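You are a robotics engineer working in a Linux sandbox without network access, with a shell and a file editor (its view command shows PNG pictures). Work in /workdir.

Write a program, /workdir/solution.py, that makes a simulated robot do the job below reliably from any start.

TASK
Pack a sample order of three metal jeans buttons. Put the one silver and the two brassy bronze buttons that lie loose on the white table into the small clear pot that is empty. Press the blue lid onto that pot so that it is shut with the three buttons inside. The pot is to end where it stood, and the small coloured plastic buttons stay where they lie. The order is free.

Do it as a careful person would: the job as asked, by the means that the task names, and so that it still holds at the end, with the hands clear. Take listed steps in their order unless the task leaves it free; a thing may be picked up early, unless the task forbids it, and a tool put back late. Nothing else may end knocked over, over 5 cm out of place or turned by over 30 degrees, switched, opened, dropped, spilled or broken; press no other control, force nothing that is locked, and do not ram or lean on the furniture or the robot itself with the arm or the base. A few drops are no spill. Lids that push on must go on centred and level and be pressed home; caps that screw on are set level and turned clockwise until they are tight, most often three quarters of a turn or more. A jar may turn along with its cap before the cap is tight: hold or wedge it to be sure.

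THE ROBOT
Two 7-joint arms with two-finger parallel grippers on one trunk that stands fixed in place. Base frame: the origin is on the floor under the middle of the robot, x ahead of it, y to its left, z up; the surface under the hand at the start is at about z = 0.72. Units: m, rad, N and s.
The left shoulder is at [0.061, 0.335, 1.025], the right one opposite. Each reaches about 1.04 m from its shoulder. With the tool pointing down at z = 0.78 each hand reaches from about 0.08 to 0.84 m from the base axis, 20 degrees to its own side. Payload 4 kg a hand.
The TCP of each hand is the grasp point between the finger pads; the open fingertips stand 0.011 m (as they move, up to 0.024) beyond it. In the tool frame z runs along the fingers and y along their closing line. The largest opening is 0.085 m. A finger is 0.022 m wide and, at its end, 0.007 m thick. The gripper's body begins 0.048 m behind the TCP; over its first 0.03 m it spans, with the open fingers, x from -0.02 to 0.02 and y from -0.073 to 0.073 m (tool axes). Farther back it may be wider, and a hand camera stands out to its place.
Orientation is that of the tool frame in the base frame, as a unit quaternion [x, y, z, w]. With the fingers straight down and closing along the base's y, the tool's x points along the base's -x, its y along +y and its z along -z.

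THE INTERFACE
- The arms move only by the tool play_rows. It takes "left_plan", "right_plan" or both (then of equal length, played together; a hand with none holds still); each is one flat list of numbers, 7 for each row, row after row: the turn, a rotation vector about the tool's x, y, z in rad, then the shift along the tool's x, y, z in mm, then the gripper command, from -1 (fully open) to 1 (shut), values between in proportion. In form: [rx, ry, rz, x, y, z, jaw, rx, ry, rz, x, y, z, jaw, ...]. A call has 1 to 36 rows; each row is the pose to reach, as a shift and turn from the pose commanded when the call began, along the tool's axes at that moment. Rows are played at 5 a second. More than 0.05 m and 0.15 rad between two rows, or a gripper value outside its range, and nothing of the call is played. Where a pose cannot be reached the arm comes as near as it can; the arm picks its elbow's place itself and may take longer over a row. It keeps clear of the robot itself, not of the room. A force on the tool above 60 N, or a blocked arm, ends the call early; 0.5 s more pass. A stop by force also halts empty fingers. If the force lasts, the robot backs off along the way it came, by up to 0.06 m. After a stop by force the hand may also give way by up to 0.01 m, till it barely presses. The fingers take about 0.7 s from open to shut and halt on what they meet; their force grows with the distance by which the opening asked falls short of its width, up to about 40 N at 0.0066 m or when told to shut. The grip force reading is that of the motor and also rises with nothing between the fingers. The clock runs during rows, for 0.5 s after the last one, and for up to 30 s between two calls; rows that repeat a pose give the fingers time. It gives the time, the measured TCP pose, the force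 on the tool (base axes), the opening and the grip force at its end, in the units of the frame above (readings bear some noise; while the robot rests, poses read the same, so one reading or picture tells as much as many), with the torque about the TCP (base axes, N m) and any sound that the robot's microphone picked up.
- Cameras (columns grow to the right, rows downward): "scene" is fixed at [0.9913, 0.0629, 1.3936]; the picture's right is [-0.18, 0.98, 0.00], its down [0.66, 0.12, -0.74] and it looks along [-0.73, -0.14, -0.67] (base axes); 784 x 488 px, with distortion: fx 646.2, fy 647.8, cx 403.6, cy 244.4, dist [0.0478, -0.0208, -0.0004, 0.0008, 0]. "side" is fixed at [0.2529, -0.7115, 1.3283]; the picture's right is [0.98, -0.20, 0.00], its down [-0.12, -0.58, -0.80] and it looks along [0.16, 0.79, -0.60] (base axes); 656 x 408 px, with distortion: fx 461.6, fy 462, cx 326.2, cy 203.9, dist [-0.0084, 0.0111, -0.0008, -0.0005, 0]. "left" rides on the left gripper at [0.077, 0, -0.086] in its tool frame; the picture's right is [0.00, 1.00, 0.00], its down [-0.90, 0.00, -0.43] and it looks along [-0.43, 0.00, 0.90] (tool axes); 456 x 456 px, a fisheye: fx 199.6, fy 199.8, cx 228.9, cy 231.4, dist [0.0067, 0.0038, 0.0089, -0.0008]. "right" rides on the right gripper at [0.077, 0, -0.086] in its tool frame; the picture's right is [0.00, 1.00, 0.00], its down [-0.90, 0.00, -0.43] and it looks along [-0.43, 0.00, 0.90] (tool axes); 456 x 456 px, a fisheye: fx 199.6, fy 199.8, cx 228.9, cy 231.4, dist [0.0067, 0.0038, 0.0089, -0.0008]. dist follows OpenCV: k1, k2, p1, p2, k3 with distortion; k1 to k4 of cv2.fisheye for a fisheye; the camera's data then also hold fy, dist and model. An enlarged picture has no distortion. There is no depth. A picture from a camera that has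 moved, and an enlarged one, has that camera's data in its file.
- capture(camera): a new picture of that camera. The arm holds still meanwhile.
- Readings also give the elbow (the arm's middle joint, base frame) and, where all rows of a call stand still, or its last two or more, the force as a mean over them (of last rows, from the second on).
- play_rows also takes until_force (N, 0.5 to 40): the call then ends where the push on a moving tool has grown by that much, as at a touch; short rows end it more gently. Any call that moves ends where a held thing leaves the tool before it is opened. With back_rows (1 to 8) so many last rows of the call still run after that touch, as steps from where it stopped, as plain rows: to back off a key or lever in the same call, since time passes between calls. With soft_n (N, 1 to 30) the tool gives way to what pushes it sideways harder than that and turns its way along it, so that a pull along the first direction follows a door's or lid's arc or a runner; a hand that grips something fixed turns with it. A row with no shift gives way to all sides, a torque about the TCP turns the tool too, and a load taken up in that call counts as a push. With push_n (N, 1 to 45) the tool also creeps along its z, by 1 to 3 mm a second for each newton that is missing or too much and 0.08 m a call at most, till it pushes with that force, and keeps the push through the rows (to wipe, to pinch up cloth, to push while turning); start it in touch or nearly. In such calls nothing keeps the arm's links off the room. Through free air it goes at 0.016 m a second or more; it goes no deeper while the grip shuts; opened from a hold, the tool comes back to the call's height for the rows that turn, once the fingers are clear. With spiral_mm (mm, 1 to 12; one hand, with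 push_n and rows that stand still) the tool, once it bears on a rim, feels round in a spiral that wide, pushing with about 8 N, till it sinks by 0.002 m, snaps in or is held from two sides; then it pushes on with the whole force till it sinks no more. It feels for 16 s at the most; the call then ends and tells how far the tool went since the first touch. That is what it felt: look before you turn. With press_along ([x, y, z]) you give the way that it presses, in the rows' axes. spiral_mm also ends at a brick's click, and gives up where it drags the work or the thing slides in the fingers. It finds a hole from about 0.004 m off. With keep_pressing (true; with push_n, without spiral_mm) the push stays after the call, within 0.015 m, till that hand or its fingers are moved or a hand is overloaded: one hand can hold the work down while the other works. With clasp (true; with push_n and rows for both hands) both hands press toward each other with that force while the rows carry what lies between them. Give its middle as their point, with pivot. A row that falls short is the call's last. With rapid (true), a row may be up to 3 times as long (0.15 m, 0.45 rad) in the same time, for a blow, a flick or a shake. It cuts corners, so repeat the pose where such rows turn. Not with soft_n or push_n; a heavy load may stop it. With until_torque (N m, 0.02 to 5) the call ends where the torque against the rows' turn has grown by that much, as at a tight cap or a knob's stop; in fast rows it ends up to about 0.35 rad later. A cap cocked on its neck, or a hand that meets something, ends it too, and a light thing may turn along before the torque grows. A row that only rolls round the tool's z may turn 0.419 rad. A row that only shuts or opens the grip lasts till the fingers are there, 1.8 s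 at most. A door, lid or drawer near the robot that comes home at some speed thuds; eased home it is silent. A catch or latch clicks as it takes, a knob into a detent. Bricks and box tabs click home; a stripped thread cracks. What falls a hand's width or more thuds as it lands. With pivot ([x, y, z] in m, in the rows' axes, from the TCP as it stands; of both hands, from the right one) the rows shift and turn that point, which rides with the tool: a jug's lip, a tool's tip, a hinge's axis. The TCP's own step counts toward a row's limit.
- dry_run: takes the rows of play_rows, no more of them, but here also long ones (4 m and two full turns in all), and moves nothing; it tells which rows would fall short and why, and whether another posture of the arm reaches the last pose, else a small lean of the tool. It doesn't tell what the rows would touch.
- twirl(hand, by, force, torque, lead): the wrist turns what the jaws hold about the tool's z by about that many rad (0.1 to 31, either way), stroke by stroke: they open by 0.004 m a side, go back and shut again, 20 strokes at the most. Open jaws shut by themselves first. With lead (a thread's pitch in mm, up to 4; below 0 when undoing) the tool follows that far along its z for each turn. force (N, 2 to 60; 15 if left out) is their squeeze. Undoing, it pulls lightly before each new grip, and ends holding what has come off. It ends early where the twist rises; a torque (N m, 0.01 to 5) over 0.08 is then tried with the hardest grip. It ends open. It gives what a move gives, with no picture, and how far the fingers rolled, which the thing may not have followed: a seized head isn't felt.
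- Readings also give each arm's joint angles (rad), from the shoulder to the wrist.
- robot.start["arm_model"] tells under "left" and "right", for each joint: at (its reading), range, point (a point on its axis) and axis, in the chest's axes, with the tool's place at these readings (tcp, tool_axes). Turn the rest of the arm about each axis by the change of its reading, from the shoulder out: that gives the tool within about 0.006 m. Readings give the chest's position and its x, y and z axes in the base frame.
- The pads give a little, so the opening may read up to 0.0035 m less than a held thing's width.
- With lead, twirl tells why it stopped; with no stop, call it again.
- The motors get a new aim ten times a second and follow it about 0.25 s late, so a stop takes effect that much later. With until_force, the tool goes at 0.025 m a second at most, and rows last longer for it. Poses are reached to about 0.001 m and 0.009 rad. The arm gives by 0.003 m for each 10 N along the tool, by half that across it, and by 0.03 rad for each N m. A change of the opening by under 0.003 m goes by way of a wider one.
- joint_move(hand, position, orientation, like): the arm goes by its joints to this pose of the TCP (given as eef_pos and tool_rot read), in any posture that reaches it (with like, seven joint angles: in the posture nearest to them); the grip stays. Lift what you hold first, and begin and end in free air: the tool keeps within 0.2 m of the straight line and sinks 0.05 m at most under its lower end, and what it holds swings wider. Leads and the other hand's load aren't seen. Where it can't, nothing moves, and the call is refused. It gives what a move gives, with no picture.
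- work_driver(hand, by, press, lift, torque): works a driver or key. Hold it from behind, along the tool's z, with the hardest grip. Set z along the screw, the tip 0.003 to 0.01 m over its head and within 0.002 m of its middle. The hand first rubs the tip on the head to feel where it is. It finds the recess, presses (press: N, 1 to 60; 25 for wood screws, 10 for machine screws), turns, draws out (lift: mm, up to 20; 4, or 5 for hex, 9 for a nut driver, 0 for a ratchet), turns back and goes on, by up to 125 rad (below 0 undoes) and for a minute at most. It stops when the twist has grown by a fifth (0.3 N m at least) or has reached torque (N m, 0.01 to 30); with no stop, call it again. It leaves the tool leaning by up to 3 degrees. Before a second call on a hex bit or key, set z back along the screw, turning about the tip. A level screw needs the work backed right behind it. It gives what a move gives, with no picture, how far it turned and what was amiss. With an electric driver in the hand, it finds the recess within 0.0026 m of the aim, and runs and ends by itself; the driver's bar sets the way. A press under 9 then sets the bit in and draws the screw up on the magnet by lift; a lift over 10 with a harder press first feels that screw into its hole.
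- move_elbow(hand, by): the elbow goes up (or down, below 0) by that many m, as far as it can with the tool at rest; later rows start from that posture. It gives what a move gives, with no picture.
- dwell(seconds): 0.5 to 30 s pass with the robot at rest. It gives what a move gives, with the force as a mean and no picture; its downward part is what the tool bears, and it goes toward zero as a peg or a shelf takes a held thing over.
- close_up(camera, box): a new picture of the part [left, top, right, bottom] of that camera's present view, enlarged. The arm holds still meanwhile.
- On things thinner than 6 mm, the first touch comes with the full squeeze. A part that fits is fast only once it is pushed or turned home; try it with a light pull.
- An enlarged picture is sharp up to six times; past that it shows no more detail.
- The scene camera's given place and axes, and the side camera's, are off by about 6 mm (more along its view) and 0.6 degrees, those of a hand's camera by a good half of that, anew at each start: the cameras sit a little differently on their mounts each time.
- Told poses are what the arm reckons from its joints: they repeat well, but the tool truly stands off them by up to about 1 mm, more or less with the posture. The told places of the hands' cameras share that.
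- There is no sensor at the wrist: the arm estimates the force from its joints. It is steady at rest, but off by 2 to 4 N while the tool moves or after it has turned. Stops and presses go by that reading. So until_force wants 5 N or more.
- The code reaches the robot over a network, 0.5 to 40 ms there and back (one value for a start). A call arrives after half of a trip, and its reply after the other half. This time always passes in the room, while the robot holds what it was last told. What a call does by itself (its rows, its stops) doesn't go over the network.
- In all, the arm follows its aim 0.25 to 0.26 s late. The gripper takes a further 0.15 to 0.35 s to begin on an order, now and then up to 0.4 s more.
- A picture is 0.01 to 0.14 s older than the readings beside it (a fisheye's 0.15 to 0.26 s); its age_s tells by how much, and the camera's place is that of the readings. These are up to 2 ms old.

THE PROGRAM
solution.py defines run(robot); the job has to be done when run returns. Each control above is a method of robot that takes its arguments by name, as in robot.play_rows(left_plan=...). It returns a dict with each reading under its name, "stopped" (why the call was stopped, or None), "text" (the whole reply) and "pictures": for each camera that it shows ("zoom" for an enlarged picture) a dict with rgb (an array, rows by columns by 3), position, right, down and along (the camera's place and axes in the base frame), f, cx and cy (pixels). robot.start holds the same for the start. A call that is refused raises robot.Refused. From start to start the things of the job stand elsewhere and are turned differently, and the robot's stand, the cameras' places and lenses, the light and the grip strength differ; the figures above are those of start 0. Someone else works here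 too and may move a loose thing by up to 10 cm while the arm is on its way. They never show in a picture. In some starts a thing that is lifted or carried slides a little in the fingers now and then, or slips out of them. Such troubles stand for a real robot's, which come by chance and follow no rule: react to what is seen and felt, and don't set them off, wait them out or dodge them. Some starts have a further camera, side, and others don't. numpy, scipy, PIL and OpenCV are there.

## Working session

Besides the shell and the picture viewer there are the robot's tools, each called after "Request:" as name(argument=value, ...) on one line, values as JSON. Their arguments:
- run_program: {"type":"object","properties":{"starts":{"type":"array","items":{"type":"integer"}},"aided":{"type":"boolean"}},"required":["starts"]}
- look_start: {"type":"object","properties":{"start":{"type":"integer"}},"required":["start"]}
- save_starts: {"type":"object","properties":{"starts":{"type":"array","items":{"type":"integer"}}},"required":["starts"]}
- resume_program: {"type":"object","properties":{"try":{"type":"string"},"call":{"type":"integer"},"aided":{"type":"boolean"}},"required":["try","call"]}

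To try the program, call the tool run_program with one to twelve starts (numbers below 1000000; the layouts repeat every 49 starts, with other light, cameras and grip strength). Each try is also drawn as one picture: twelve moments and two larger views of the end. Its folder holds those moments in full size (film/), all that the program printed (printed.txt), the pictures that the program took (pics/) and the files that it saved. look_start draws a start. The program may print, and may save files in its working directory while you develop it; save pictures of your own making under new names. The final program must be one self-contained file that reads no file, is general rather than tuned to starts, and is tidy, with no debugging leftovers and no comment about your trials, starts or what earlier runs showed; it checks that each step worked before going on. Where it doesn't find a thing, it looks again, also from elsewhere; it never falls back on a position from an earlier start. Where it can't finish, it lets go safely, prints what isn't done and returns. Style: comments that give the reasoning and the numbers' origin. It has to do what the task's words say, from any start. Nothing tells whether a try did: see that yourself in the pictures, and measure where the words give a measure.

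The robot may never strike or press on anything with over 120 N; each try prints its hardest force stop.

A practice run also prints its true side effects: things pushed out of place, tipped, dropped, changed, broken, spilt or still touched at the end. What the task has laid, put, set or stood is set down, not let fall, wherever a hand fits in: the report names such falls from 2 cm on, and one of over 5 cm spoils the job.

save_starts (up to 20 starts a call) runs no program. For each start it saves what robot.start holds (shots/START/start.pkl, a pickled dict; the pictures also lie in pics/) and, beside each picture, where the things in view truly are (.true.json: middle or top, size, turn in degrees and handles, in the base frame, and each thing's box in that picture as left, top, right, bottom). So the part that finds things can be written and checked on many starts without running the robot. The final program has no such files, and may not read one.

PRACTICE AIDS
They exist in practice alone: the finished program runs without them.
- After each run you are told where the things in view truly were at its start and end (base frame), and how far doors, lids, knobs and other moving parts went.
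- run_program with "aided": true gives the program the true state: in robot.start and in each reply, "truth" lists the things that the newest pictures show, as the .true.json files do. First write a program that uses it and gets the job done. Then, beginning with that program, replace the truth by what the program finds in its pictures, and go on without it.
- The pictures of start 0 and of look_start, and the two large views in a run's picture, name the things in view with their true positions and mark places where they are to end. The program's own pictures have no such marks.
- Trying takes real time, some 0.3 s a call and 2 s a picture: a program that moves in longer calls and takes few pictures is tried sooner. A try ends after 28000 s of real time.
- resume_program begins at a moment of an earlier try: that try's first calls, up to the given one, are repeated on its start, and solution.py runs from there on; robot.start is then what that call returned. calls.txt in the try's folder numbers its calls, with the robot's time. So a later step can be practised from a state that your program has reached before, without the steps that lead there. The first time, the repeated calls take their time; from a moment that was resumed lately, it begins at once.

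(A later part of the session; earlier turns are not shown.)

```bash
cd /workdir && ls && wc -l src/* && cat build.sh && cat src/a_base.py
```

```text
best_026.py
build.sh
cal.pkl
devlib.py
dv.py
e1.py
e2.py
e3.py
e4.py
e5.py
e6.py
e7.py
e8.py
mont.py
old_sol.py
pics
reach.py
runs
shots
showd.py
solution.py
src
src_034
start0
summ.py
t1.py
t10.py
t11.py
t12.py
t13.py
t14.py
t15.py
t16.py
t2.py
t3.py
t4.py
t5.py
t6.py
t6b.out
t6b.py
t7.py
t8.py
t9.py
v
x1.py
x2.py
x2_built.py
x3.py
x4.py
x5.py
x6.py
x7.py
  270 src/a_base.py
   95 src/b_view.py
  147 src/c_fit.py
   47 src/d_pot.py
  247 src/e_find.py
  101 src/f_clasp.py
  541 src/g_job.py
    7 src/z_log.py
 1455 total
cd /workdir; cat src/a_base.py src/b_view.py src/c_fit.py src/d_pot.py src/e_find.py src/f_clasp.py src/g_job.py src/z_log.py "$@" > solution.py; python -c "import solution"
"""Pack three metal jeans buttons into the empty clear pot and press the blue lid onto it.

1. Each hand's camera looks at the lid from six sides, which tells how the camera sits on its mount.
2. Pictures of the whole table show the empty pot and the loose buttons.
3. A hand takes each button by its shank and sets it down in the pot. A look into the pot counts them.
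4. The lid is wider than a hand opens, so both hands carry it between them and hook it over the rim.
5. One hand presses on it till it snaps home.

Each step is checked by sight or touch and raises Trouble if it has not worked. The robot then sets down what it
holds, looks again and goes on from what it sees. Units are m, rad and N. The robot's figures are those of its
description; the sizes and colours of the things are measured on them. Where they lie is always taken from pictures.
"""
import copy
import itertools
from collections import Counter, namedtuple
from functools import partial

import cv2
import numpy as np
from scipy import ndimage
from scipy.spatial.transform import Rotation as Rot

# ---------------------------------------------------------------- the robot
EZ = np.array([0.0, 0.0, 1.0])
TABLE = 0.72                                # as told; a hand feels for it before it grips
SIDE = {"left": 1, "right": -1}
OTHER = {"left": "right", "right": "left"}
SHOULDER = {h: np.array([0.061, 0.335 * s, 1.025]) for h, s in SIDE.items()}
WRIST = np.array([0.0, 0.0, -0.31])         # the wrist's centre in the tool frame, from the arm model
REACH = (0.25, 0.695)                       # shoulder to wrist; the elbow's stops are at 0.235 and 0.735
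CAMERA = np.array([0.077, 0.0, -0.086])     # a hand's camera in the tool frame
CAMERA_AXES = np.array([[0.0, -0.903, -0.43], [1.0, 0.0, 0.0], [0.0, -0.43, 0.903]])    # columns: right, down, along
MAX_OPENING = 0.085
TIP = 0.0237                                # the fingertips beyond the TCP, nearly shut
TIP_HALF = (0.011, 0.0042)                  # half the width and half the thickness of the shut fingers' end
# Fingers down and camera away from the robot: the last joint is then near the middle of its range.
FORWARD = Rot.from_quat([1.0, 0.0, 0.0, 0.0])
POSTURE = [0.0, 0.4, -0.3, 1.5, 0.1, 1.3, -0.3]     # elbow up; the readings are mirrored, so it serves both arms
PARK = {h: np.array([0.36, 0.44 * s, 0.98]) for h, s in SIDE.items()}       # outside its own shoulder, and high

Pose = namedtuple("Pose", "p R")


class Trouble(Exception):
    """A step did not work out."""


def unit(v):
    return v / np.linalg.norm(v)


def apart(a, b):
    """The distance between two points, seen from above."""
    return np.linalg.norm((a - b)[:2])


def turn(angle):
    """A rotation about the vertical."""
    return Rot.from_rotvec([0.0, 0.0, angle])


def quarter(angle):
    """The same heading of a square, within 45 degrees of zero."""
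    return (angle + np.pi / 4) % (np.pi / 2) - np.pi / 4


def half_turn(angle):
    """The same heading of a pair of fingers, within 90 degrees of zero."""
    return 2 * quarter(angle / 2)


def heading(R):
    x = R.apply([1.0, 0.0, 0.0])
    return np.arctan2(x[1], x[0])


def slant(R):
    """The angle between a frame's z and the vertical."""
    return np.arccos(min(1.0, abs(R.apply(EZ)[2])))


def chain(a, b):
    """Pose b, given in the frame a, in a's parent frame."""
    return Pose(a.p + a.R.apply(b.p), a.R * b.R)


def inverse(a):
    return Pose(-a.R.inv().apply(a.p), a.R.inv())


def raised(pose, by):
    return Pose(pose.p + by * EZ, pose.R)


def at_height(pose, height):
    return Pose(np.r_[pose.p[:2], height], pose.R)


def short_of(target, distance, height):
    """A pose that far before the target, along the target's x, at that height."""
    return at_height(Pose(target.p - target.R.apply([distance, 0.0, 0.0]), target.R), height)


def between(a, b, step, step_turn=0.12):
    """Poses from a (left out) to b, no farther apart than the steps; they start and end gently."""
    rotvec = (a.R.inv() * b.R).as_rotvec()
    n = max(np.linalg.norm(b.p - a.p) / step, np.linalg.norm(rotvec) / step_turn)
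    n = max(1, int(np.ceil(n * 1.25)))
    s = np.arange(1, n + 1) / n
    s = s - 0.25 * np.sin(2 * np.pi * s) / (2 * np.pi)      # steepest in the middle, by the 1.25 above
    return [Pose(a.p + (b.p - a.p) * k, a.R * Rot.from_rotvec(rotvec * k)) for k in s]


def stretch(hand, pose):
    """The distance from the shoulder to the wrist's centre at this pose of the tool."""
    return np.linalg.norm(pose.p + pose.R.apply(WRIST) - SHOULDER[hand])


def leaned(hand, pose, pivot):
    """The pose, leaned about the pivot toward the shoulder or away from it by just as much as the reach needs."""
    axis = unit(np.cross(EZ, SHOULDER[hand] - pivot)) * (1 if stretch(hand, pose) > REACH[0] else -1)
    for degrees in range(46):
        lean = Rot.from_rotvec(axis * np.radians(degrees))
        result = Pose(pivot + lean.apply(pose.p - pivot), lean * pose.R)
        if REACH[0] <= stretch(hand, result) <= REACH[1]:
            break
    return result


def upright(hand, tips, yaw):
    """The fingertips at this point and the camera on the side of that heading, as upright as the reach allows."""
    return leaned(hand, Pose(tips + TIP * EZ, turn(yaw) * FORWARD), tips)


def bearing(hand, point):
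    """The heading from the shoulder to a point. A hand that faces this way leans about its closing line."""
    x, y, _ = point - SHOULDER[hand]
    return np.arctan2(y, x)


def handier(*points):
    """The hand that works at all these points with the least lean, else the nearer one."""
    def effort(hand):
        return sum(slant(upright(hand, p, 0.0).R) + 0.01 * np.linalg.norm(p - SHOULDER[hand]) for p in points)

    return min(SIDE, key=effort)


class Arms:
    """Moves in base coordinates. Rows count from the commanded pose, so that pose is kept here.

    A `step` is the way per row, at five rows a second; a row may go 0.05 m and 0.15 rad at most."""

    def __init__(self, robot):
        self.robot = robot
        self.reply = robot.start
        self.aim = {h: self.measured(h) for h in SIDE}
        self.jaw = {h: -1.0 for h in SIDE}
        self.sounds = []

    def measured(self, hand):
        return Pose(np.array(self.reply[hand + "_eef_pos"]), Rot.from_quat(self.reply[hand + "_tool_rot"]))

    def opening(self, hand):
        return self.reply[hand + "_opening"]

    def set_opening(self, hand, width):
        """The opening that the next rows ask for."""
        self.jaw[hand] = float(np.clip(1 - 2 * width / MAX_OPENING, -1, 1))

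    def rows(self, plans):
        args = {}
        for hand, poses in plans.items():
            steps = [chain(inverse(self.aim[hand]), pose) for pose in poses]
            args[hand + "_plan"] = [float(x) for s in steps for x in (*s.R.as_rotvec(), *s.p * 1000, self.jaw[hand])]
        return args

    def reachable(self, plans):
        return "fall short" not in self.robot.dry_run(**self.rows(plans))["text"]

    def play(self, plans, **options):
        """Plays poses for one hand or both, 36 to a call. Returns True if an asked-for touch ended them."""
        count = len(next(iter(plans.values())))
        for first in range(0, count, 36):
            part = {h: poses[first:first + 36] for h, poses in plans.items()}
            self.reply = self.robot.play_rows(**self.rows(part), **options)
            if self.reply.get("heard"):
                self.sounds.append(str(self.reply["heard"]))
            stopped = self.reply["stopped"]
            if stopped or "out of reach" in self.reply["text"]:
                self.aim.update({h: self.measured(h) for h in part})
                if stopped and "as was asked" in stopped:
                    return True
                raise Trouble(stopped or "a pose was out of reach")
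            self.aim.update({h: poses[-1] for h, poses in part.items()})
        return False

    def move(self, targets, step=0.045, hold=0):
        """Straight lines to the targets (by hand), then `hold` rows at rest."""
        plans = {h: between(self.aim[h], pose, step) for h, pose in targets.items()}
        count = max(len(poses) for poses in plans.values()) + hold
        self.play({h: poses + [poses[-1]] * (count - len(poses)) for h, poses in plans.items()})

    def path(self, hand, stops, step=0.045, hold=0, **options):
        """Straight lines through the stops, then `hold` rows at rest."""
        poses = [q for a, b in zip([self.aim[hand], *stops], stops) for q in between(a, b, step)]
        return self.play({hand: poses + poses[-1:] * hold}, **options)

    def travel(self, hand, pose, hold=0):
        """To a pose, by way of a height where the fingers clear the tallest thing on the table, a tub of 0.09 m."""
        start = self.aim[hand]
        if apart(pose.p, start.p) < 0.02 and (start.R.inv() * pose.R).magnitude() < 0.3:
            self.path(hand, [pose], hold=hold)
            return
        up, over = (at_height(p, max(p.p[2], TABLE + 0.14)) for p in (start, pose))
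        if self.reachable({hand: [up, *between(up, over, 0.15, 0.6)]}):
            self.path(hand, [up, over, pose], hold=hold)
        else:                               # the straight line passes too near the shoulder
            self.rise([hand])
            self.swing(hand, raised(over, 0.04))
            self.path(hand, [pose], hold=hold)

    def grip(self, hand, width):
        self.set_opening(hand, width)
        self.play({hand: [self.aim[hand]] * 3})

    def take_stock(self, hand):
        """At rest in free air: counts the next moves from the measured place, which cancels the arm's shortfall."""
        self.aim[hand] = Pose(self.measured(hand).p, self.aim[hand].R)

    def lower(self, hand, pose):
        """Slowly down to a pose. Returns True if something is in the way; 7 N is clear of the reading's 4 N error."""
        return self.path(hand, [pose], step=0.006, until_force=7)

    def feel(self, hand, pose):
        """Down to a pose where the fingers should touch, and up to 0.01 m beyond it, since the arm gives.

        Returns how far above the pose they touched, or None. Rows of 1 mm keep the overshoot to 3 N."""
        touched = (self.path(hand, [raised(pose, 0.003)], step=0.006, until_force=8)
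                   or self.path(hand, [raised(pose, -0.01)], step=0.001, until_force=6))
        return self.measured(hand).p[2] - pose.p[2] if touched else None

    def rise(self, hands):
        """High enough for a swing, in which the tool may sink by 0.05 m."""
        self.move({h: at_height(self.aim[h], max(self.aim[h].p[2], TABLE + 0.16)) for h in hands})

    def swing(self, hand, pose):
        """By the joints, into the standard posture. This also makes the kept aim exact again."""
        try:
            self.reply = self.robot.joint_move(hand=hand, position=pose.p.tolist(),
                                               orientation=pose.R.as_quat().tolist(), like=POSTURE)
        except self.robot.Refused:
            self.path(hand, [pose])
            return
        arrived = np.linalg.norm(self.measured(hand).p - pose.p) < 0.003
        self.aim[hand] = pose if arrived else self.measured(hand)
        if not arrived:
            raise Trouble(self.reply["stopped"] or "the arm did not arrive")

    def park(self, hand):
        """Out of the other arm's way."""
        if np.linalg.norm(self.aim[hand].p - PARK[hand]) < 1e-6:
            return
        if self.aim[hand].p[2] < TABLE + 0.16:
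            try:
                self.rise([hand])
            except Trouble:                 # at a joint's stop; the swing gets it out of that, if it is above the pots
                if self.aim[hand].p[2] < TABLE + 0.1:
                    raise
        self.swing(hand, Pose(PARK[hand], FORWARD))
```

```bash
cd /workdir && cat src/f_clasp.py
```

```text
# ---------------------------------------------------------------- holding the lid
# The lid is wider than a hand opens, so the two shut hands hold it between them.
SQUEEZE = -0.004            # each hand aims this far into the lid's side; the arms' give turns that into 7 N
LOOSE = 0.008               # the gap to the lid's side as the hands come and go
STATIONS = (0.115, 0.04)    # the lid this far short of the pot: the cameras see all of the rim, then its far part
SEAT = RIM - 0.005          # the foot of a lid that lies on the pot, not yet pressed
ALOFT = RIM + 0.004         # the foot of a carried lid: clear of the rim, and under 0.05 m above the table
# The lid has about 0.5 mm of play on the rim, less than cameras and arms are good for. So its skirt is hooked over one
# corner and nudges the light pot into line as it is levelled: (ahead, to the right, degrees tipped). It nudges one way
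# at a time, since in a diagonal move friction at the side that touches first would keep the other side from closing.
HOOK = [(-0.003, -0.003, 6), (-0.003, 0.002, 6), (0.002, 0.0025, 6), (0.0025, 0.003, 4),
        (0.0025, 0.005, 3.5), (0.0045, 0.0055, 3), (0.005, 0.007, 0)]


def side_grip(side, tilt, lean):
    """A hand's pose in the lid's frame: tilted outward, so that the two hands clear each other, and leaned to the robot.

    The end of the shut fingers meets the lid's side along one edge, centred, and stays 0.8 mm above the lid's foot."""
    outward, ahead = np.array([0.0, side, 0.0]), np.array([1.0, 0.0, 0.0])
    up, x = np.cos(lean) * EZ - np.sin(lean) * ahead, np.cos(lean) * ahead + np.sin(lean) * EZ
    z, inward = -np.sin(tilt) * outward - np.cos(tilt) * up, -np.cos(tilt) * outward + np.sin(tilt) * up
    lowest = 0.0008 + 2 * TIP_HALF[1] * np.sin(tilt) * np.cos(lean)
    length = min(2 * TIP_HALF[0], (0.009 - lowest) / max(np.sin(lean), 1e-3))
    contact = outward * LID_HALF + EZ * (lowest + length / 2 * np.sin(lean))
    return Pose(contact - x * (length / 2 - TIP_HALF[0]) - inward * TIP_HALF[1] - z * TIP,
                Rot.from_matrix(np.column_stack([x, np.cross(z, x), z])))


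def short_of(target, distance, height):
    """A level pose of the lid on its way to the target."""
    return Pose(np.r_[(target.p - target.R.apply([distance, 0.0, 0.0]))[:2], height], target.R)


def plan_clasps(lid, pot):
    """Ways to take the lid to the pot, as (grips, target), the easiest first."""
    plans = []
    for k in range(-1, 2):
        yaw = quarter(heading(pot.R)) + k * np.pi / 2
        if abs(yaw) > np.radians(68):       # turned farther, one hand gets in front of the other
            continue
        target = Pose(np.r_[pot.p[:2], SEAT], turn(yaw))
        frames = [lid, short_of(target, STATIONS[0], ALOFT), target]
        total, grips = np.degrees(yaw) ** 2 / 8, {}
        for hand, side in SIDE.items():
            options = []
            for tilt, lean in itertools.product(range(10, 41, 5), range(0, 41, 5)):
                grip = side_grip(side, np.radians(tilt), np.radians(lean))
                spans = [stretch(hand, chain(frame, grip)) for frame in frames]
                beyond = max(0.0, max(spans) - REACH[1], REACH[0] - min(spans))
                options.append(((tilt - 25) ** 2 + (lean - 20) ** 2 / 2 + (beyond * 1000) ** 2, grip))
            cost, grips[hand] = min(options, key=lambda o: o[0])
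            total += cost
        plans.append((total, grips, target))
    return [plan[1:] for plan in sorted(plans, key=lambda plan: plan[0])]


def hooked(target, ahead, right, degrees):
    """The lid that far off the pot, tipped toward its near left corner (0.062 m out), which hangs 3.2 mm below the rim."""
    tip = np.radians(degrees)
    return chain(Pose(np.r_[target.p[:2], RIM - 0.0032 + 0.062 * np.sin(tip)], target.R),
                 Pose(np.array([ahead, -right, 0.0]), Rot.from_rotvec(-tip * unit(np.array([1.0, 1.0, 0.0])))))


def is_seated(lid):
    """Whether the skirt is at least 1 mm below the rim all round; one side on the rim leaves it at 0."""
    return lid.p[2] + LID_HALF * slant(lid.R) < RIM - 0.001


class Clasp:
    """Both hands at the lid's sides. `lid` is where the lid is, as last seen and moved since; `grips` count from it."""

    def __init__(self, arms, grips, lid):
        self.arms, self.grips, self.lid, self.gap = arms, grips, lid, LOOSE

    def hands(self, lid, gap):
        return {h: chain(lid, Pose(g.p + [0.0, SIDE[h] * gap, 0.0], g.R)) for h, g in self.grips.items()}

    def points(self, lid):
        return np.concatenate([hand_points(pose) for pose in self.hands(lid, LOOSE).values()])

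    def seen_at(self, lid):
        """Takes note of how the lid really lies between the hands."""
        slip = chain(inverse(lid), self.lid)
        self.grips, self.lid = {h: chain(slip, g) for h, g in self.grips.items()}, lid

    def set_gap(self, gap):
        self.arms.move(self.hands(self.lid, gap), step=0.002, hold=1)
        self.gap = gap

    def carry(self, *stops, step=0.02):
        """Both hands as one, through these poses of the lid; a step also counts at the lid's corners."""
        way = [f for a, b in zip([self.lid, *stops], stops) for f in between(a, b, step, min(0.06, step / 0.06))]
        self.arms.play({h: [self.hands(f, self.gap)[h] for f in way + [stops[-1]] * 2] for h in SIDE})
        self.lid = stops[-1]

    def lag(self):
        """How far the fingertips are, on average, from where they were sent."""
        tip = Pose(TIP * EZ, Rot.identity())
        return np.mean([chain(self.arms.measured(h), tip).p - chain(self.arms.aim[h], tip).p for h in SIDE], 0)
```

```bash
cd /workdir && cat src/g_job.py src/z_log.py
```

```text
# ---------------------------------------------------------------- the job
ORDER = ["silver", "bronze", "bronze"]
WORKSPACE = ((0.55, -0.12), (0.4, 0.55))    # middle and half sizes of the table that the arms can reach
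SURVEY = {"left": [(0.64, 0.05), (0.36, 0.08)], "right": [(0.64, -0.25), (0.36, -0.17), (0.36, -0.42)]}
# Headings and leans from which a hand's camera looks at the lid to find how it sits on its mount.
CALIBRATION = [(80, (0.0, 0.0)), (0, (0.35, 0.0)), (0, (0.0, 0.25)), (-80, (-0.3, 0.0)), (-140, (0.0, 0.0)), (-20, (0.0, -0.4))]
MOVED = 0.13                                # somebody may move a thing by 0.1 m; a rough sighting adds 0.03
OPEN = 0.036                                # fingers around a button: 8 mm to spare on each side
# A button lies on its face. Its edge is too thin to grip, as the pads ride up the dome; so it is taken by the shank.
SHANK = 0.004                               # fingertips above the table: at the dome's top, 4 mm down the shank
ELBOW_ROOM = 0.03                           # from a button to the pot; the fingers' linkage is 0.02 m wide on each side
SETBACKS = 20                               # how often a step may fail before the job is given up


def handier(*points):
    """The hand that works at all these points with the least lean, else the nearer one."""
    return min(SIDE, key=lambda h: sum(slant(upright(h, p, 0.0).R) + 0.01 * np.linalg.norm(p - SHOULDER[h]) for p in points))


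def apart(a, b):
    return np.linalg.norm((a - b)[:2])


def nearest(candidates, point, within):
    """The pose of the best (weight, pose) candidate that lies near the point, or None."""
    return next((pose for _, pose in sorted(candidates, key=lambda c: -c[0]) if apart(pose.p, point) < within), None)


class Job:
    def __init__(self, robot):
        self.arms = Arms(robot)
        self.eyes = Eyes(self.arms)
        self.views = [View(p) for p in robot.start["pictures"].values()]    # the latest pictures of the whole table
        self.surveys = 0
        self.calibrated = set()
        self.lid = self.pot = None          # as last seen
        self.stood = None                   # where the pot is to end
        self.places = []                    # where loose buttons seem to lie, the likeliest first
        self.neighbours = []                # the buttons that lie near the one to be picked
        self.packed = []                    # the buttons last seen in the pot
        self.lifted = []                    # the kinds that a hand has lifted off the table
        self.delivered = []                 # the kinds that a hand has set down in the pot
        self.picked = None                  # the pose in which the last button was gripped
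        self.hang = SHANK                   # how far it hangs below the fingertips
        self.clasp = None                   # while the hands are at the lid
        self.filled = self.covered = self.shut = False

    def missing(self):
        return list((Counter(ORDER) - Counter(b.kind for b in self.packed)).elements())

    def use(self, hand):
        self.arms.park(OTHER[hand])
        return hand

    # ------------------------------------------------------------ finding things
    def survey(self):
        """New pictures of the whole table, each time from other places."""
        shift = np.array([(0.0, 0.0), (0.07, -0.12), (0.02, 0.11)][self.surveys % 3])
        self.surveys += 1
        views = []
        for hand in SIDE:
            self.use(hand)
            for spot in SURVEY[hand]:
                eye = np.r_[spot + shift, TABLE + 0.286]
                self.arms.travel(hand, leaned(hand, Pose(eye - FORWARD.apply(CAMERA), FORWARD), eye), hold=2)
                views.append(self.eyes.wide(hand))
            self.arms.park(hand)
        self.views = views + self.eyes.fixed()
        grid = ground(*WORKSPACE, 0.0015, TABLE + 0.003)
        votes = vote([c for view in self.views for c in button_candidates(view, grid)], 0.012)
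        self.places = [pose.p for weight, pose in votes if weight >= 0.6]
        log("survey", [(round(w, 1), p.p[:2].round(3)) for w, p in votes if w >= 0.6])

    def search(self, finder, height):
        grid = ground(*WORKSPACE, 0.002, height)
        return [pose for _, pose in vote([c for view in self.views for c in finder(view, grid)], 0.03)]

    def measure_lid(self, hand, near):
        """The lid near that place: flat on the table or, after a mishap, on the pot or against it. Else None."""
        self.arms.travel(self.use(hand), viewpoint(hand, near, 0.22), hold=2)
        wide, heights = self.eyes.wide(hand), (TABLE, SEAT) if self.pot else (TABLE,)
        guess = nearest([c for z in heights for c in lid_candidates(wide, ground(near[:2], 0.22, 0.002, z + LID_HEIGHT / 2))],
                        near, MOVED)
        if guess is None:
            return None
        view = self.eyes.look_from(hand, viewpoint(hand, guess.p, 0.22), guess.p, 0.085)
        sight = Sight(view, lid_edges, guess, standing(), [Unknown(0, 0.0005 if hand in self.calibrated else 0.004)])
        fit([sight], [0.01, 0.004, 0.002])
        if sight.support > 0.8 and guess.p[2] < TABLE + 0.001:
            return sight.pose
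        if self.pot is None:
            return None
        # Its tilt shows only in views from several sides.
        shift, poses = Unknown(0.3, 0.02), [viewpoint(hand, guess.p, 0.22, 0.0, lean) for lean in ((0.3, 0), (-0.3, 0), (0, -0.3))]
        sights = [Sight(self.eyes.look_from(hand, pose, guess.p, 0.1), lid_edges, guess, shift, [arm_error()]) for pose in poses]
        fit(sights, [0.025, 0.02, 0.01, 0.004, 0.002])
        log("loose lid", sights[0].pose.p, np.degrees(sights[0].pose.R.as_rotvec()), [s.support for s in sights])
        return sights[0].pose if min(s.support for s in sights) > 0.7 else None

    def find_lid(self, hand):
        """Looks where it was, then where the pictures of the table show it, then in new pictures."""
        self.lid = self.lid and self.measure_lid(hand, self.lid.p)
        for renew in (False, True):
            if self.lid is None and renew:
                self.survey()
            for guess in [] if self.lid else self.search(lid_candidates, TABLE + LID_HEIGHT / 2)[:2]:
                self.lid = self.lid or self.measure_lid(hand, guess.p)
        if self.lid is None:
            raise Trouble("the lid is not to be seen")

    def calibrate(self, hand):
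        """The camera's mounting error (some 4 mm) is what makes the lid look the same from all sides."""
        self.find_lid(hand)
        shift, mount, sights = standing(), Unknown(0.006, 0.0035), []
        for degrees, lean in CALIBRATION:
            pose = viewpoint(hand, self.lid.p, 0.22, np.radians(degrees) * SIDE[hand], lean)
            view = self.eyes.look_from(hand, pose, self.lid.p, 0.085)
            sights.append(Sight(view, lid_edges, self.lid, shift, [mount, arm_error()]))
        fit(sights, [0.012, 0.005, 0.002, 0.002])
        log("calibrate", hand, min(s.support for s in sights), sights[0].pose.p)
        if min(s.support for s in sights) < 0.7:
            raise Trouble("the views of the lid do not agree")
        self.eyes.fix[hand] = self.eyes.fix[hand] + mount.x
        self.lid = sights[0].pose
        self.calibrated.add(hand)

    def sight_pot(self, hand, guess):
        """The rim from where the hand is now, if it is within a few millimetres of the guess; else None."""
        view = self.eyes.close(hand, guess.p, 0.08)
        sight = Sight(view, rim_edges, guess, standing(), [Unknown(0, 0.0005)])
        fit([sight], [0.006, 0.003, 0.0015])
        log("pot", hand, sight.pose.p[:2], round(np.degrees(heading(sight.pose.R)), 1), sight.support)
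        return sight if sight.support > 0.7 else None

    def spot_pot(self, hand, near):
        """The rim from where the hand is now: at its last pose, else wherever a wide picture shows it nearby."""
        sight = self.sight_pot(hand, near)
        if sight is None:
            guess = nearest(pot_candidates(self.eyes.wide(hand), ground(near.p[:2], MOVED + 0.07, 0.0015, RIM)), near.p, MOVED)
            sight = guess and self.sight_pot(hand, guess)
        return sight

    def measure_pot(self, near, first):
        """From above, with one hand and then the other: a camera may be too dazzled by the table to show the rim."""
        for hand in (first, OTHER[first]):
            self.arms.travel(self.use(hand), viewpoint(hand, near.p, 0.19, bearing(hand, near.p) / 2), hold=2)
            sight = self.spot_pot(hand, near)
            if sight and apart(sight.pose.p, near.p) > 0.02:
                self.arms.travel(hand, viewpoint(hand, sight.pose.p, 0.19, bearing(hand, near.p) / 2), hold=2)
                sight = self.sight_pot(hand, sight.pose)
            if sight:
                return sight
        return None

    def note_pot(self, pose):
        """The lid nudges the pot by under 0.01 m; a bigger step is somebody else's doing, and is left as it is."""
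        if self.pot is None or apart(pose.p, self.pot.p) > 0.02:
            self.stood = pose.p
        self.pot = pose

    def find_pot(self):
        self.survey()
        for guess in self.search(pot_candidates, RIM)[:4]:
            sight = self.measure_pot(guess, handier(guess.p))
            if sight and floor_is_bare(sight.view, sight.pose):
                return self.note_pot(sight.pose)
            if sight:                       # what lies in another pot is not loose
                self.places = [p for p in self.places if apart(p, sight.pose.p) > 0.06]
        raise Trouble("no empty pot is to be seen")

    def inspect_pot(self, hand):
        """Where the pot is now, and what lies in it."""
        sight = self.measure_pot(self.pot, hand)
        if sight is None:
            raise Trouble("the pot is not to be seen")
        self.note_pot(sight.pose)
        # Glare in the pot may look like silver, so a kind counts only once a hand has lifted it.
        self.packed = [b for b in buttons_in(sight.view, self.pot.p, 0.045) if inside(self.pot, b.p) and b.kind in self.lifted]
        self.filled = not self.missing()
        log("packed", [(b.kind, b.tipped) for b in self.packed])

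    # ------------------------------------------------------------ the buttons
    def holds_button(self, hand):
        """The shank reads 0.006 and a cap 0.02 at most, where the fingers have been told to shut."""
        return self.arms.jaw[hand] > 0.9 and 0.004 < self.arms.opening(hand) < 0.023

    def grasp_heading(self, hand, button):
        """Square to the table's near edge, since a button may lie right on it, unless the lean or a neighbour forbids it."""
        def cost(yaw):
            pose = upright(hand, button.p, yaw)
            uneven = abs(pose.R.apply([0.0, 1.0, 0.0])[2])      # one finger would meet the table before the other
            fingers = hand_points(pose, OPEN)
            gaps = [clearance(self.pot, fingers)]
            if self.lid:                    # taken as a low pot that is 3 mm wider all round
                gaps.append(clearance(raised(self.lid, LID_HEIGHT), fingers) - 0.003)
            for other in self.neighbours:   # from a finger's end, 22 by 7 mm, to a cap of 20 mm
                x, y, _ = abs(turn(-yaw).apply(other.p - button.p))
                gaps.append(np.hypot(max(0.0, x - TIP_HALF[0]), max(0.0, abs(y - OPEN / 2 - 0.0035) - 0.0035)) - 0.01)
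            return abs(yaw) + 50 * uneven + 500 * sum(max(0.0, 0.008 - gap) for gap in gaps)

        return min([bearing(hand, button.p), *np.radians(np.arange(-90, 91, 15))], key=cost)

    def find_button(self, hand, place):
        """A missing button at that place or, if it has been moved or has rolled, near it; else None."""
        for _ in range(2):
            self.arms.set_opening(hand, OPEN)
            view = self.eyes.look_from(hand, upright(hand, place + 0.09 * EZ, bearing(hand, place) / 2), place, 0.06)
            seen = [b for b in buttons_in(view, place, 0.045) if not inside(self.pot, b.p)]
            log("button", hand, place[:2], [(b.p[:2], b.kind, b.tipped) for b in seen])
            button = next((b for b in seen if b.kind in self.missing()), None)
            if button:
                self.neighbours = [b for b in seen if b is not button]
                return button
            found = button_candidates(self.eyes.wide(hand), ground(place[:2], MOVED + 0.03, 0.0015, TABLE + 0.003))
            known = [*self.places, place, *(b.p for b in seen)]
            guess = nearest([(weight, pose) for weight, pose in found if weight == 1 and not inside(self.pot, pose.p)
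                             and min(apart(pose.p, p) for p in known) > 0.015], place, MOVED)
            if guess is None:
                return None
            place = guess.p
        return None

    def shove_pot(self, hand, button):
        """Eases the pot away from a button that has fallen against it. The lid takes it back later."""
        ahead = unit((self.pot.p - button.p) * [1, 1, 0])
        yaw = quarter(np.arctan2(ahead[1], ahead[0]) / 2) * 2
        # The narrow side of the shut fingers pushes toward the pot's middle; their tips pass over the button.
        start, end = (upright(hand, button.p + ahead * d + 0.02 * EZ, yaw) for d in (-0.025, ELBOW_ROOM - TIP_HALF[0]))
        self.arms.set_opening(hand, 0.0)
        self.arms.travel(hand, raised(start, 0.04))
        if self.arms.path(hand, [start], step=0.006, until_force=7):
            raise Trouble("the fingers did not get down beside the pot")
        self.arms.path(hand, [end, start, raised(start, 0.05)], step=0.005)
        self.pot = Pose(self.pot.p + ahead * (ELBOW_ROOM - clearance(self.pot, button.p[None])), self.pot.R)
        self.inspect_pot(hand)

    def pick(self, hand, button):
        arms, yaw = self.arms, self.grasp_heading(hand, button)
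        hover = raised(upright(hand, button.p, yaw), 0.03)
        arms.path(hand, [raised(hover, 0.06), hover], hold=2)
        seen = buttons_in(self.eyes.close(hand, button.p, 0.035), button.p, 0.012)
        if not seen:
            raise Trouble("the button is no longer under the hand")
        arms.take_stock(hand)
        pose = upright(hand, seen[0].p, yaw)
        # A leaning finger meets the table with its corner; at this opening it is 1.2 mm shorter than when shut.
        corner = TIP_HALF[0] * np.sin(slant(pose.R))
        table = arms.feel(hand, raised(pose, corner - 0.0012))
        if table is None or table > 0.003:
            raise Trouble("the fingers did not come down on the table")
        # One that lies on its side is taken by the cap, whose widest part is then 7 mm up.
        self.hang = max(0.002 if seen[0].tipped else SHANK, corner + 0.001)
        self.picked = raised(pose, table + self.hang)
        arms.path(hand, [self.picked])
        arms.grip(hand, 0.0025)
        self.lifted.append(button.kind)
        arms.path(hand, [raised(self.picked, 0.015)], step=0.008)
< truncated lines 260-276 >
...    station = upright(hand, short_of(Pose(self.pot.p, turn(yaw)), CAMERA[0], ALOFT + self.hang).p, yaw)
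            # Within 0.19 m the hand keeps above the rim, in case somebody has moved the pot this way.
            start = arms.aim[hand]
            corner = [start, *(p for p in between(start, station, 0.01) if apart(p.p, self.pot.p) > 0.19)][-1]
            stops = [Pose(np.r_[corner.p[:2], z], corner.R) for z in (start.p[2], station.p[2])]
            arms.path(hand, [*stops, station], step=0.03, hold=2)
            sight = self.spot_pot(hand, self.pot)
            if sight is None:
                raise Trouble("the pot is not where it was")
            shifted = apart(sight.pose.p, self.pot.p)
            self.note_pot(sight.pose)
            if shifted < 0.01:
                break
        if not self.holds_button(hand):
            raise Trouble("the button slipped out")
        arms.take_stock(hand)
        down = raised(upright(hand, self.free_spot(yaw), yaw), self.hang + 0.0005)
        # A leaning hand stops higher if its outer knuckle (0.035 m out, 0.046 m up) would meet the rim.
        down = raised(down, max(0.0, 0.035 * np.sin(slant(down.R)) - 0.005))
        over = Pose(down.p + down.R.apply(EZ) * (station.p[2] - down.p[2]) / down.R.apply(EZ)[2], down.R)
        arms.path(hand, [over], step=0.02)
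        arms.path(hand, [down], step=0.006, until_force=7)
        log("down", arms.measured(hand).p - down.p, arms.opening(hand))
        if arms.measured(hand).p[2] > down.p[2] + 0.012:
            raise Trouble("the hand did not get into the pot")
        arms.grip(hand, arms.opening(hand) + 0.008)
        arms.path(hand, [over, raised(over, 0.02)], step=0.02)

    def pack_button(self):
        fresh = not self.places
        if fresh:
            self.survey()
            self.inspect_pot(handier(self.pot.p))
        while self.places and self.missing():
            place = self.places.pop(0)
            if inside(self.pot, place):
                continue
            hand = self.use(handier(place, np.r_[self.pot.p[:2], POT_FLOOR]))
            button = self.find_button(hand, place)
            if button and clearance(self.pot, button.p[None]) < ELBOW_ROOM - 0.008:
                self.places.insert(0, button.p)
                return self.shove_pot(hand, button)
            if button:
                try:
                    self.pick(hand, button)
                    self.deliver(hand)
                except Trouble:
                    # Its next turn comes after the others, which may have been in the way: under the fingers
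                    # if the button is lost, else where it will be put back.
                    lost = chain(self.arms.measured(hand), Pose(TIP * EZ, Rot.identity())).p
                    self.places.insert(len(self.missing()) - 1, button.p if self.holds_button(hand) else np.r_[lost[:2], TABLE])
                    raise
                self.delivered.append(button.kind)
                return self.inspect_pot(hand)
        # Buttons that were set down in the pot may hide each other there; the bare table then shows that all are in.
        self.filled = self.filled or (fresh and not Counter(ORDER) - Counter(self.delivered))
        if not self.filled:
            raise Trouble("no further loose button is to be seen")

    def put_button_back(self, hand):
        start = self.arms.aim[hand]
        height = max(start.p[2], self.picked.p[2] + ALOFT - TABLE) if apart(start.p, self.picked.p) > 0.01 else start.p[2]
        self.arms.path(hand, [Pose(np.r_[p.p[:2], height], p.R) for p in (start, self.picked)], step=0.03)
        self.arms.path(hand, [self.picked], step=0.006, until_force=7)
        self.arms.grip(hand, self.arms.opening(hand) + 0.008)

    # ------------------------------------------------------------ the lid
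    def make_room(self, clasp):
        """Pushes the lid along the table till the hands fit at its sides: toward the robot, unless the pot is in the way."""
        hand, lid = handier(self.lid.p), self.lid
        for degrees, distance in itertools.product((180, 90, 0, -90), np.arange(0.03, 0.2, 0.01)):
            yaw = heading(lid.R) + np.radians(degrees)
            ahead = turn(yaw).apply([1.0, 0.0, 0.0])
            # The flat of the shut fingers meets the middle of the lid's side, 2 mm above the table.
            contact = np.r_[lid.p[:2], TABLE + 0.002] - ahead * (LID_HALF + TIP_HALF[1])
            facing = quarter((yaw + np.pi / 2 - np.pi / 8) / 2) * 2 + np.pi / 8
            start, end = (upright(hand, contact + ahead * d, facing) for d in (-LOOSE, distance))
            lids = [Pose(lid.p + ahead * d, lid.R) for d in np.linspace(0, distance, 9)]
            gaps = [clearance(self.pot, place(pose, LID_EDGE[0])) for pose in lids]
            if (min(gaps) > min(gaps[0], 0.005) - 0.001 and clearance(self.pot, hand_points(start)) > 0.004
                    and clearance(self.pot, clasp.points(lids[-1])) > 0.018):
                break
        else:
            raise Trouble("there is no room for the hands at the lid")
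        self.arms.set_opening(self.use(hand), 0.0)
        self.arms.travel(hand, raised(start, 0.05))
        if self.arms.path(hand, [start], step=0.006, until_force=7):
            raise Trouble("the fingers did not get down beside the lid")
        back = Pose(end.p - ahead * LOOSE, end.R)
        self.arms.path(hand, [end, back, raised(back, 0.05)], step=0.012)
        self.lid = lids[-1]
        log("slid", degrees, distance, self.lid.p)

    def see_lid(self, guess, errors=None, others=()):
        """The lid between the hands, from both their cameras; other sights that share the cameras' errors are fitted along."""
        errors, shift = errors or {h: [Unknown(0.002, 0.001)] for h in SIDE}, Unknown(0.1, 0.01)
        sights = [Sight(self.eyes.close(h, guess.p, 0.075), lid_edges, guess, shift, errors[h]) for h in SIDE]
        fit([*others, *sights], [0.01, 0.004, 0.002, 0.0015])
        log("lid", (shift.x[3:] * 1000).round(1), np.degrees(shift.x[:3]).round(1), np.round([s.support for s in [*others, *sights]], 2))
        # The fingers hide three tenths of the outline.
        if min(s.support for s in sights) < 0.4:
            raise Trouble("the lid is not between the hands")
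        return sights[0].pose

    def plan_lid(self):
        """Finds the lid and makes room at its sides. Returns the grips and where the lid is to go."""
        for _ in range(3):
            self.find_lid(handier((self.lid or self.pot).p))
            yaw = heading(self.lid.R)
            self.lid = Pose(self.lid.p, self.lid.R * turn(quarter(yaw) - yaw))
            plans = plan_clasps(self.lid, self.pot)
            clasp = Clasp(self.arms, plans[0][0], self.lid)
            log("room", self.lid.p, np.degrees(yaw), clearance(self.pot, clasp.points(self.lid)))
            if self.lid.p[2] > SEAT - 0.005 or clearance(self.pot, clasp.points(self.lid)) > 0.006:
                break
            self.make_room(clasp)
        else:
            raise Trouble("there is no room for the hands at the lid")
        for hand in SIDE:
            self.arms.set_opening(hand, 0.0)
            self.arms.park(hand)
        for grips, target in plans:
            stops = (raised(self.lid, 0.05), self.lid, short_of(target, STATIONS[0], ALOFT), hooked(target, *HOOK[2]), target)
            way = [Clasp(self.arms, grips, lid).hands(lid, LOOSE) for lid in stops]
            if self.arms.reachable({h: [hands[h] for hands in way] for h in SIDE}):
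                return grips, target
            log("unreachable", np.degrees(heading(target.R)))
        return plans[0]

    def take_lid(self, grips):
        clasp = Clasp(self.arms, grips, raised(self.lid, 0.05))
        self.arms.move(clasp.hands(raised(self.lid, 0.12), 0.05))
        self.arms.move(clasp.hands(clasp.lid, LOOSE), step=0.03, hold=2)
        seen = self.see_lid(self.lid)
        self.lid = seen if seen.p[2] > TABLE + 0.003 else Pose(np.r_[seen.p[:2], TABLE], turn(heading(seen.R)))
        self.clasp = clasp
        clasp.carry(raised(self.lid, 0.01), self.lid, step=0.01)
        clasp.set_gap(SQUEEZE)
        clasp.carry(raised(self.lid, 0.015), step=0.008)
        clasp.seen_at(self.see_lid(clasp.lid))

    def hook_lid(self, target):
        """Brings the lid over the pot by sight and hooks it on. Returns whether it went down over the rim."""
        clasp = self.clasp
        clasp.carry(short_of(Pose(clasp.lid.p, turn(heading(clasp.lid.R))), 0.0, max(ALOFT, clasp.lid.p[2])))
        mounts, shift, rims = {h: Unknown(0.003, 0.001) for h in SIDE}, standing(), []
        pot = target = Pose(self.pot.p, target.R)
        for distance, least in zip(STATIONS, (0.6, 0.2)):
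            clasp.carry(short_of(target, distance, ALOFT))
            errors = {h: [mounts[h], Unknown(0.0005, 0.0003)] for h in SIDE}
            rims += [Sight(self.eyes.close(h, pot.p, 0.075), rim_edges, pot, shift, errors[h]) for h in SIDE]
            fit(rims, [0.005, 0.003])
            clasp.seen_at(self.see_lid(clasp.lid, errors, rims))
            if max(s.support for s in rims[-2:]) < least:
                raise Trouble("the pot is not where it was")
            target = rims[0].pose
            clasp.carry(short_of(target, distance, ALOFT))
        way = [hooked(target, *stop) for stop in HOOK]
        clasp.carry(short_of(Pose(way[0].p, target.R), 0.0, ALOFT), step=0.012)
        clasp.carry(*way, step=0.0012)
        self.pot = short_of(way[-1], 0.0, RIM)
        seen = self.see_lid(clasp.lid)
        log("hooked", is_seated(seen), seen.p, clasp.lag())
        if not is_seated(seen):
            clasp.carry(raised(clasp.lid, 0.012), step=0.003)
            clasp.seen_at(self.see_lid(clasp.lid))
        return is_seated(seen)

    def release_lid(self):
        """Opens the clasp sideways and lifts the hands off."""
        self.clasp = None
        left, right = (self.arms.aim[h].p for h in SIDE)
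        outward = unit((left - right) * [1, 1, 0]) * (LOOSE - SQUEEZE)
        for shift, step in ((outward, 0.002), (outward + 0.06 * EZ, 0.02)):
            self.arms.move({h: Pose(p.p + shift * [SIDE[h], SIDE[h], 1], p.R) for h, p in self.arms.aim.items()}, step=step)

    def put_lid_back(self):
        """Where it was taken from, or in front of the pot if that was not on the table."""
        clasp, spot = self.clasp, self.lid
        if spot.p[2] > TABLE + 0.003 or clearance(self.pot, clasp.points(spot)) < 0.005:
            spot = short_of(Pose(self.pot.p, turn(quarter(heading(self.pot.R)))), 0.13, TABLE)
        clasp.seen_at(self.see_lid(clasp.lid))
        clasp.carry(*[short_of(Pose(p.p, turn(heading(p.R))), 0.0, ALOFT + 0.001) for p in (clasp.lid, spot)])
        clasp.carry(raised(spot, 0.001), step=0.008)
        self.lid = spot

    def cover_pot(self):
        grips, target = self.plan_lid()
        self.arms.sounds.clear()
        self.take_lid(grips)
        if not any(self.hook_lid(target) for _ in range(3)):
            raise Trouble("the lid does not go over the rim")
        # Hooked on, the lid takes the pot back to where it stood.
        self.pot = Pose(np.r_[self.stood[:2], RIM], self.pot.R)
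        self.clasp.carry(short_of(self.pot, 0.0, self.clasp.lid.p[2]), short_of(self.pot, 0.0, SEAT + 0.0005), step=0.0015)
        self.lid, self.covered = short_of(self.pot, 0.0, SEAT), True
        self.release_lid()

    def press_lid(self):
        """Presses in the middle with shut fingers till it snaps; then it must lie level and no higher than its seat."""
        arms, hand = self.arms, handier(self.pot.p)
        self.find_lid(hand)
        if self.lid.p[2] < SEAT - 0.005 or not is_seated(self.lid):
            self.covered = False
            raise Trouble("the lid does not lie level on the pot")
        top = upright(hand, np.r_[self.lid.p[:2], SEAT + LID_HEIGHT], bearing(hand, self.lid.p))
        arms.set_opening(hand, 0.0)
        arms.travel(hand, raised(top, 0.02), hold=1)
        arms.take_stock(hand)
        before = arms.feel(hand, top)
        if before is None:
            raise Trouble("the lid was not under the finger")
        for force in (25, 38):              # it snaps at under 20 N; the arm gives 0.012 m at 38 N
            arms.path(hand, [raised(top, -0.022)], step=0.001, until_force=force)
            log("press", before, arms.measured(hand).p - top.p, arms.force(hand), arms.sounds)
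            arms.path(hand, [raised(top, 0.006)], step=0.004, hold=1)
            if any("snap" in sound for sound in arms.sounds):
                break
        after = arms.feel(hand, top)
        log("after", after)
        arms.path(hand, [raised(top, 0.03)], step=0.01)
        self.shut = after is not None and after < 0.0015 and any("snap" in sound for sound in arms.sounds)
        if not self.shut:
            raise Trouble("the lid has not snapped home")

    # ------------------------------------------------------------ all together
    def next_step(self):
        for hand in SIDE:
            if hand not in self.calibrated:
                return self.calibrate(hand)
        if self.pot is None:
            return self.find_pot()
        if not self.filled:
            return self.pack_button()
        return self.press_lid() if self.covered else self.cover_pot()

    def recover(self):
        """After a setback: sets down what is held, clears the hands away and sees how the pot is now."""
        steps = [self.put_lid_back, self.release_lid] if self.clasp else []
        steps += [partial(self.put_button_back, h) for h in SIDE if self.holds_button(h)]
        steps += [partial(self.arms.rise, SIDE), *(partial(self.arms.park, h) for h in SIDE)]
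        if self.pot and not self.covered:
            steps.append(partial(self.inspect_pot, handier(self.pot.p)))
        for step in steps:
            try:
                step()
            except (Trouble, self.arms.robot.Refused) as trouble:
                print("While recovering:", trouble)


def run(robot):
    job, setbacks = Job(robot), 0
    while not job.shut and setbacks < SETBACKS:
        try:
            job.next_step()
        except (Trouble, robot.Refused) as trouble:
            print("Setback:", trouble)
            setbacks += 1
            job.recover()
    for hand in SIDE:
        with suppress(Trouble, robot.Refused):
            job.arms.park(hand)
    if job.shut:
        print("Done: the three buttons are in the pot and the lid has snapped shut.")
    else:
        print("Not done: the pot is not shut" + ("." if job.filled else f", and it lacks these buttons: {', '.join(job.missing())}."))


def log(*a):
    np.set_printoptions(precision=4, suppress=True, linewidth=250)
    f = lambda x: round(float(x), 4) if isinstance(x, (float, np.floating)) else [f(y) for y in x] if isinstance(x, (list, tuple)) else x
    with open("log.txt", "a") as out:
        print(*[str(f(x)).replace("array", "") for x in a], file=out)
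```

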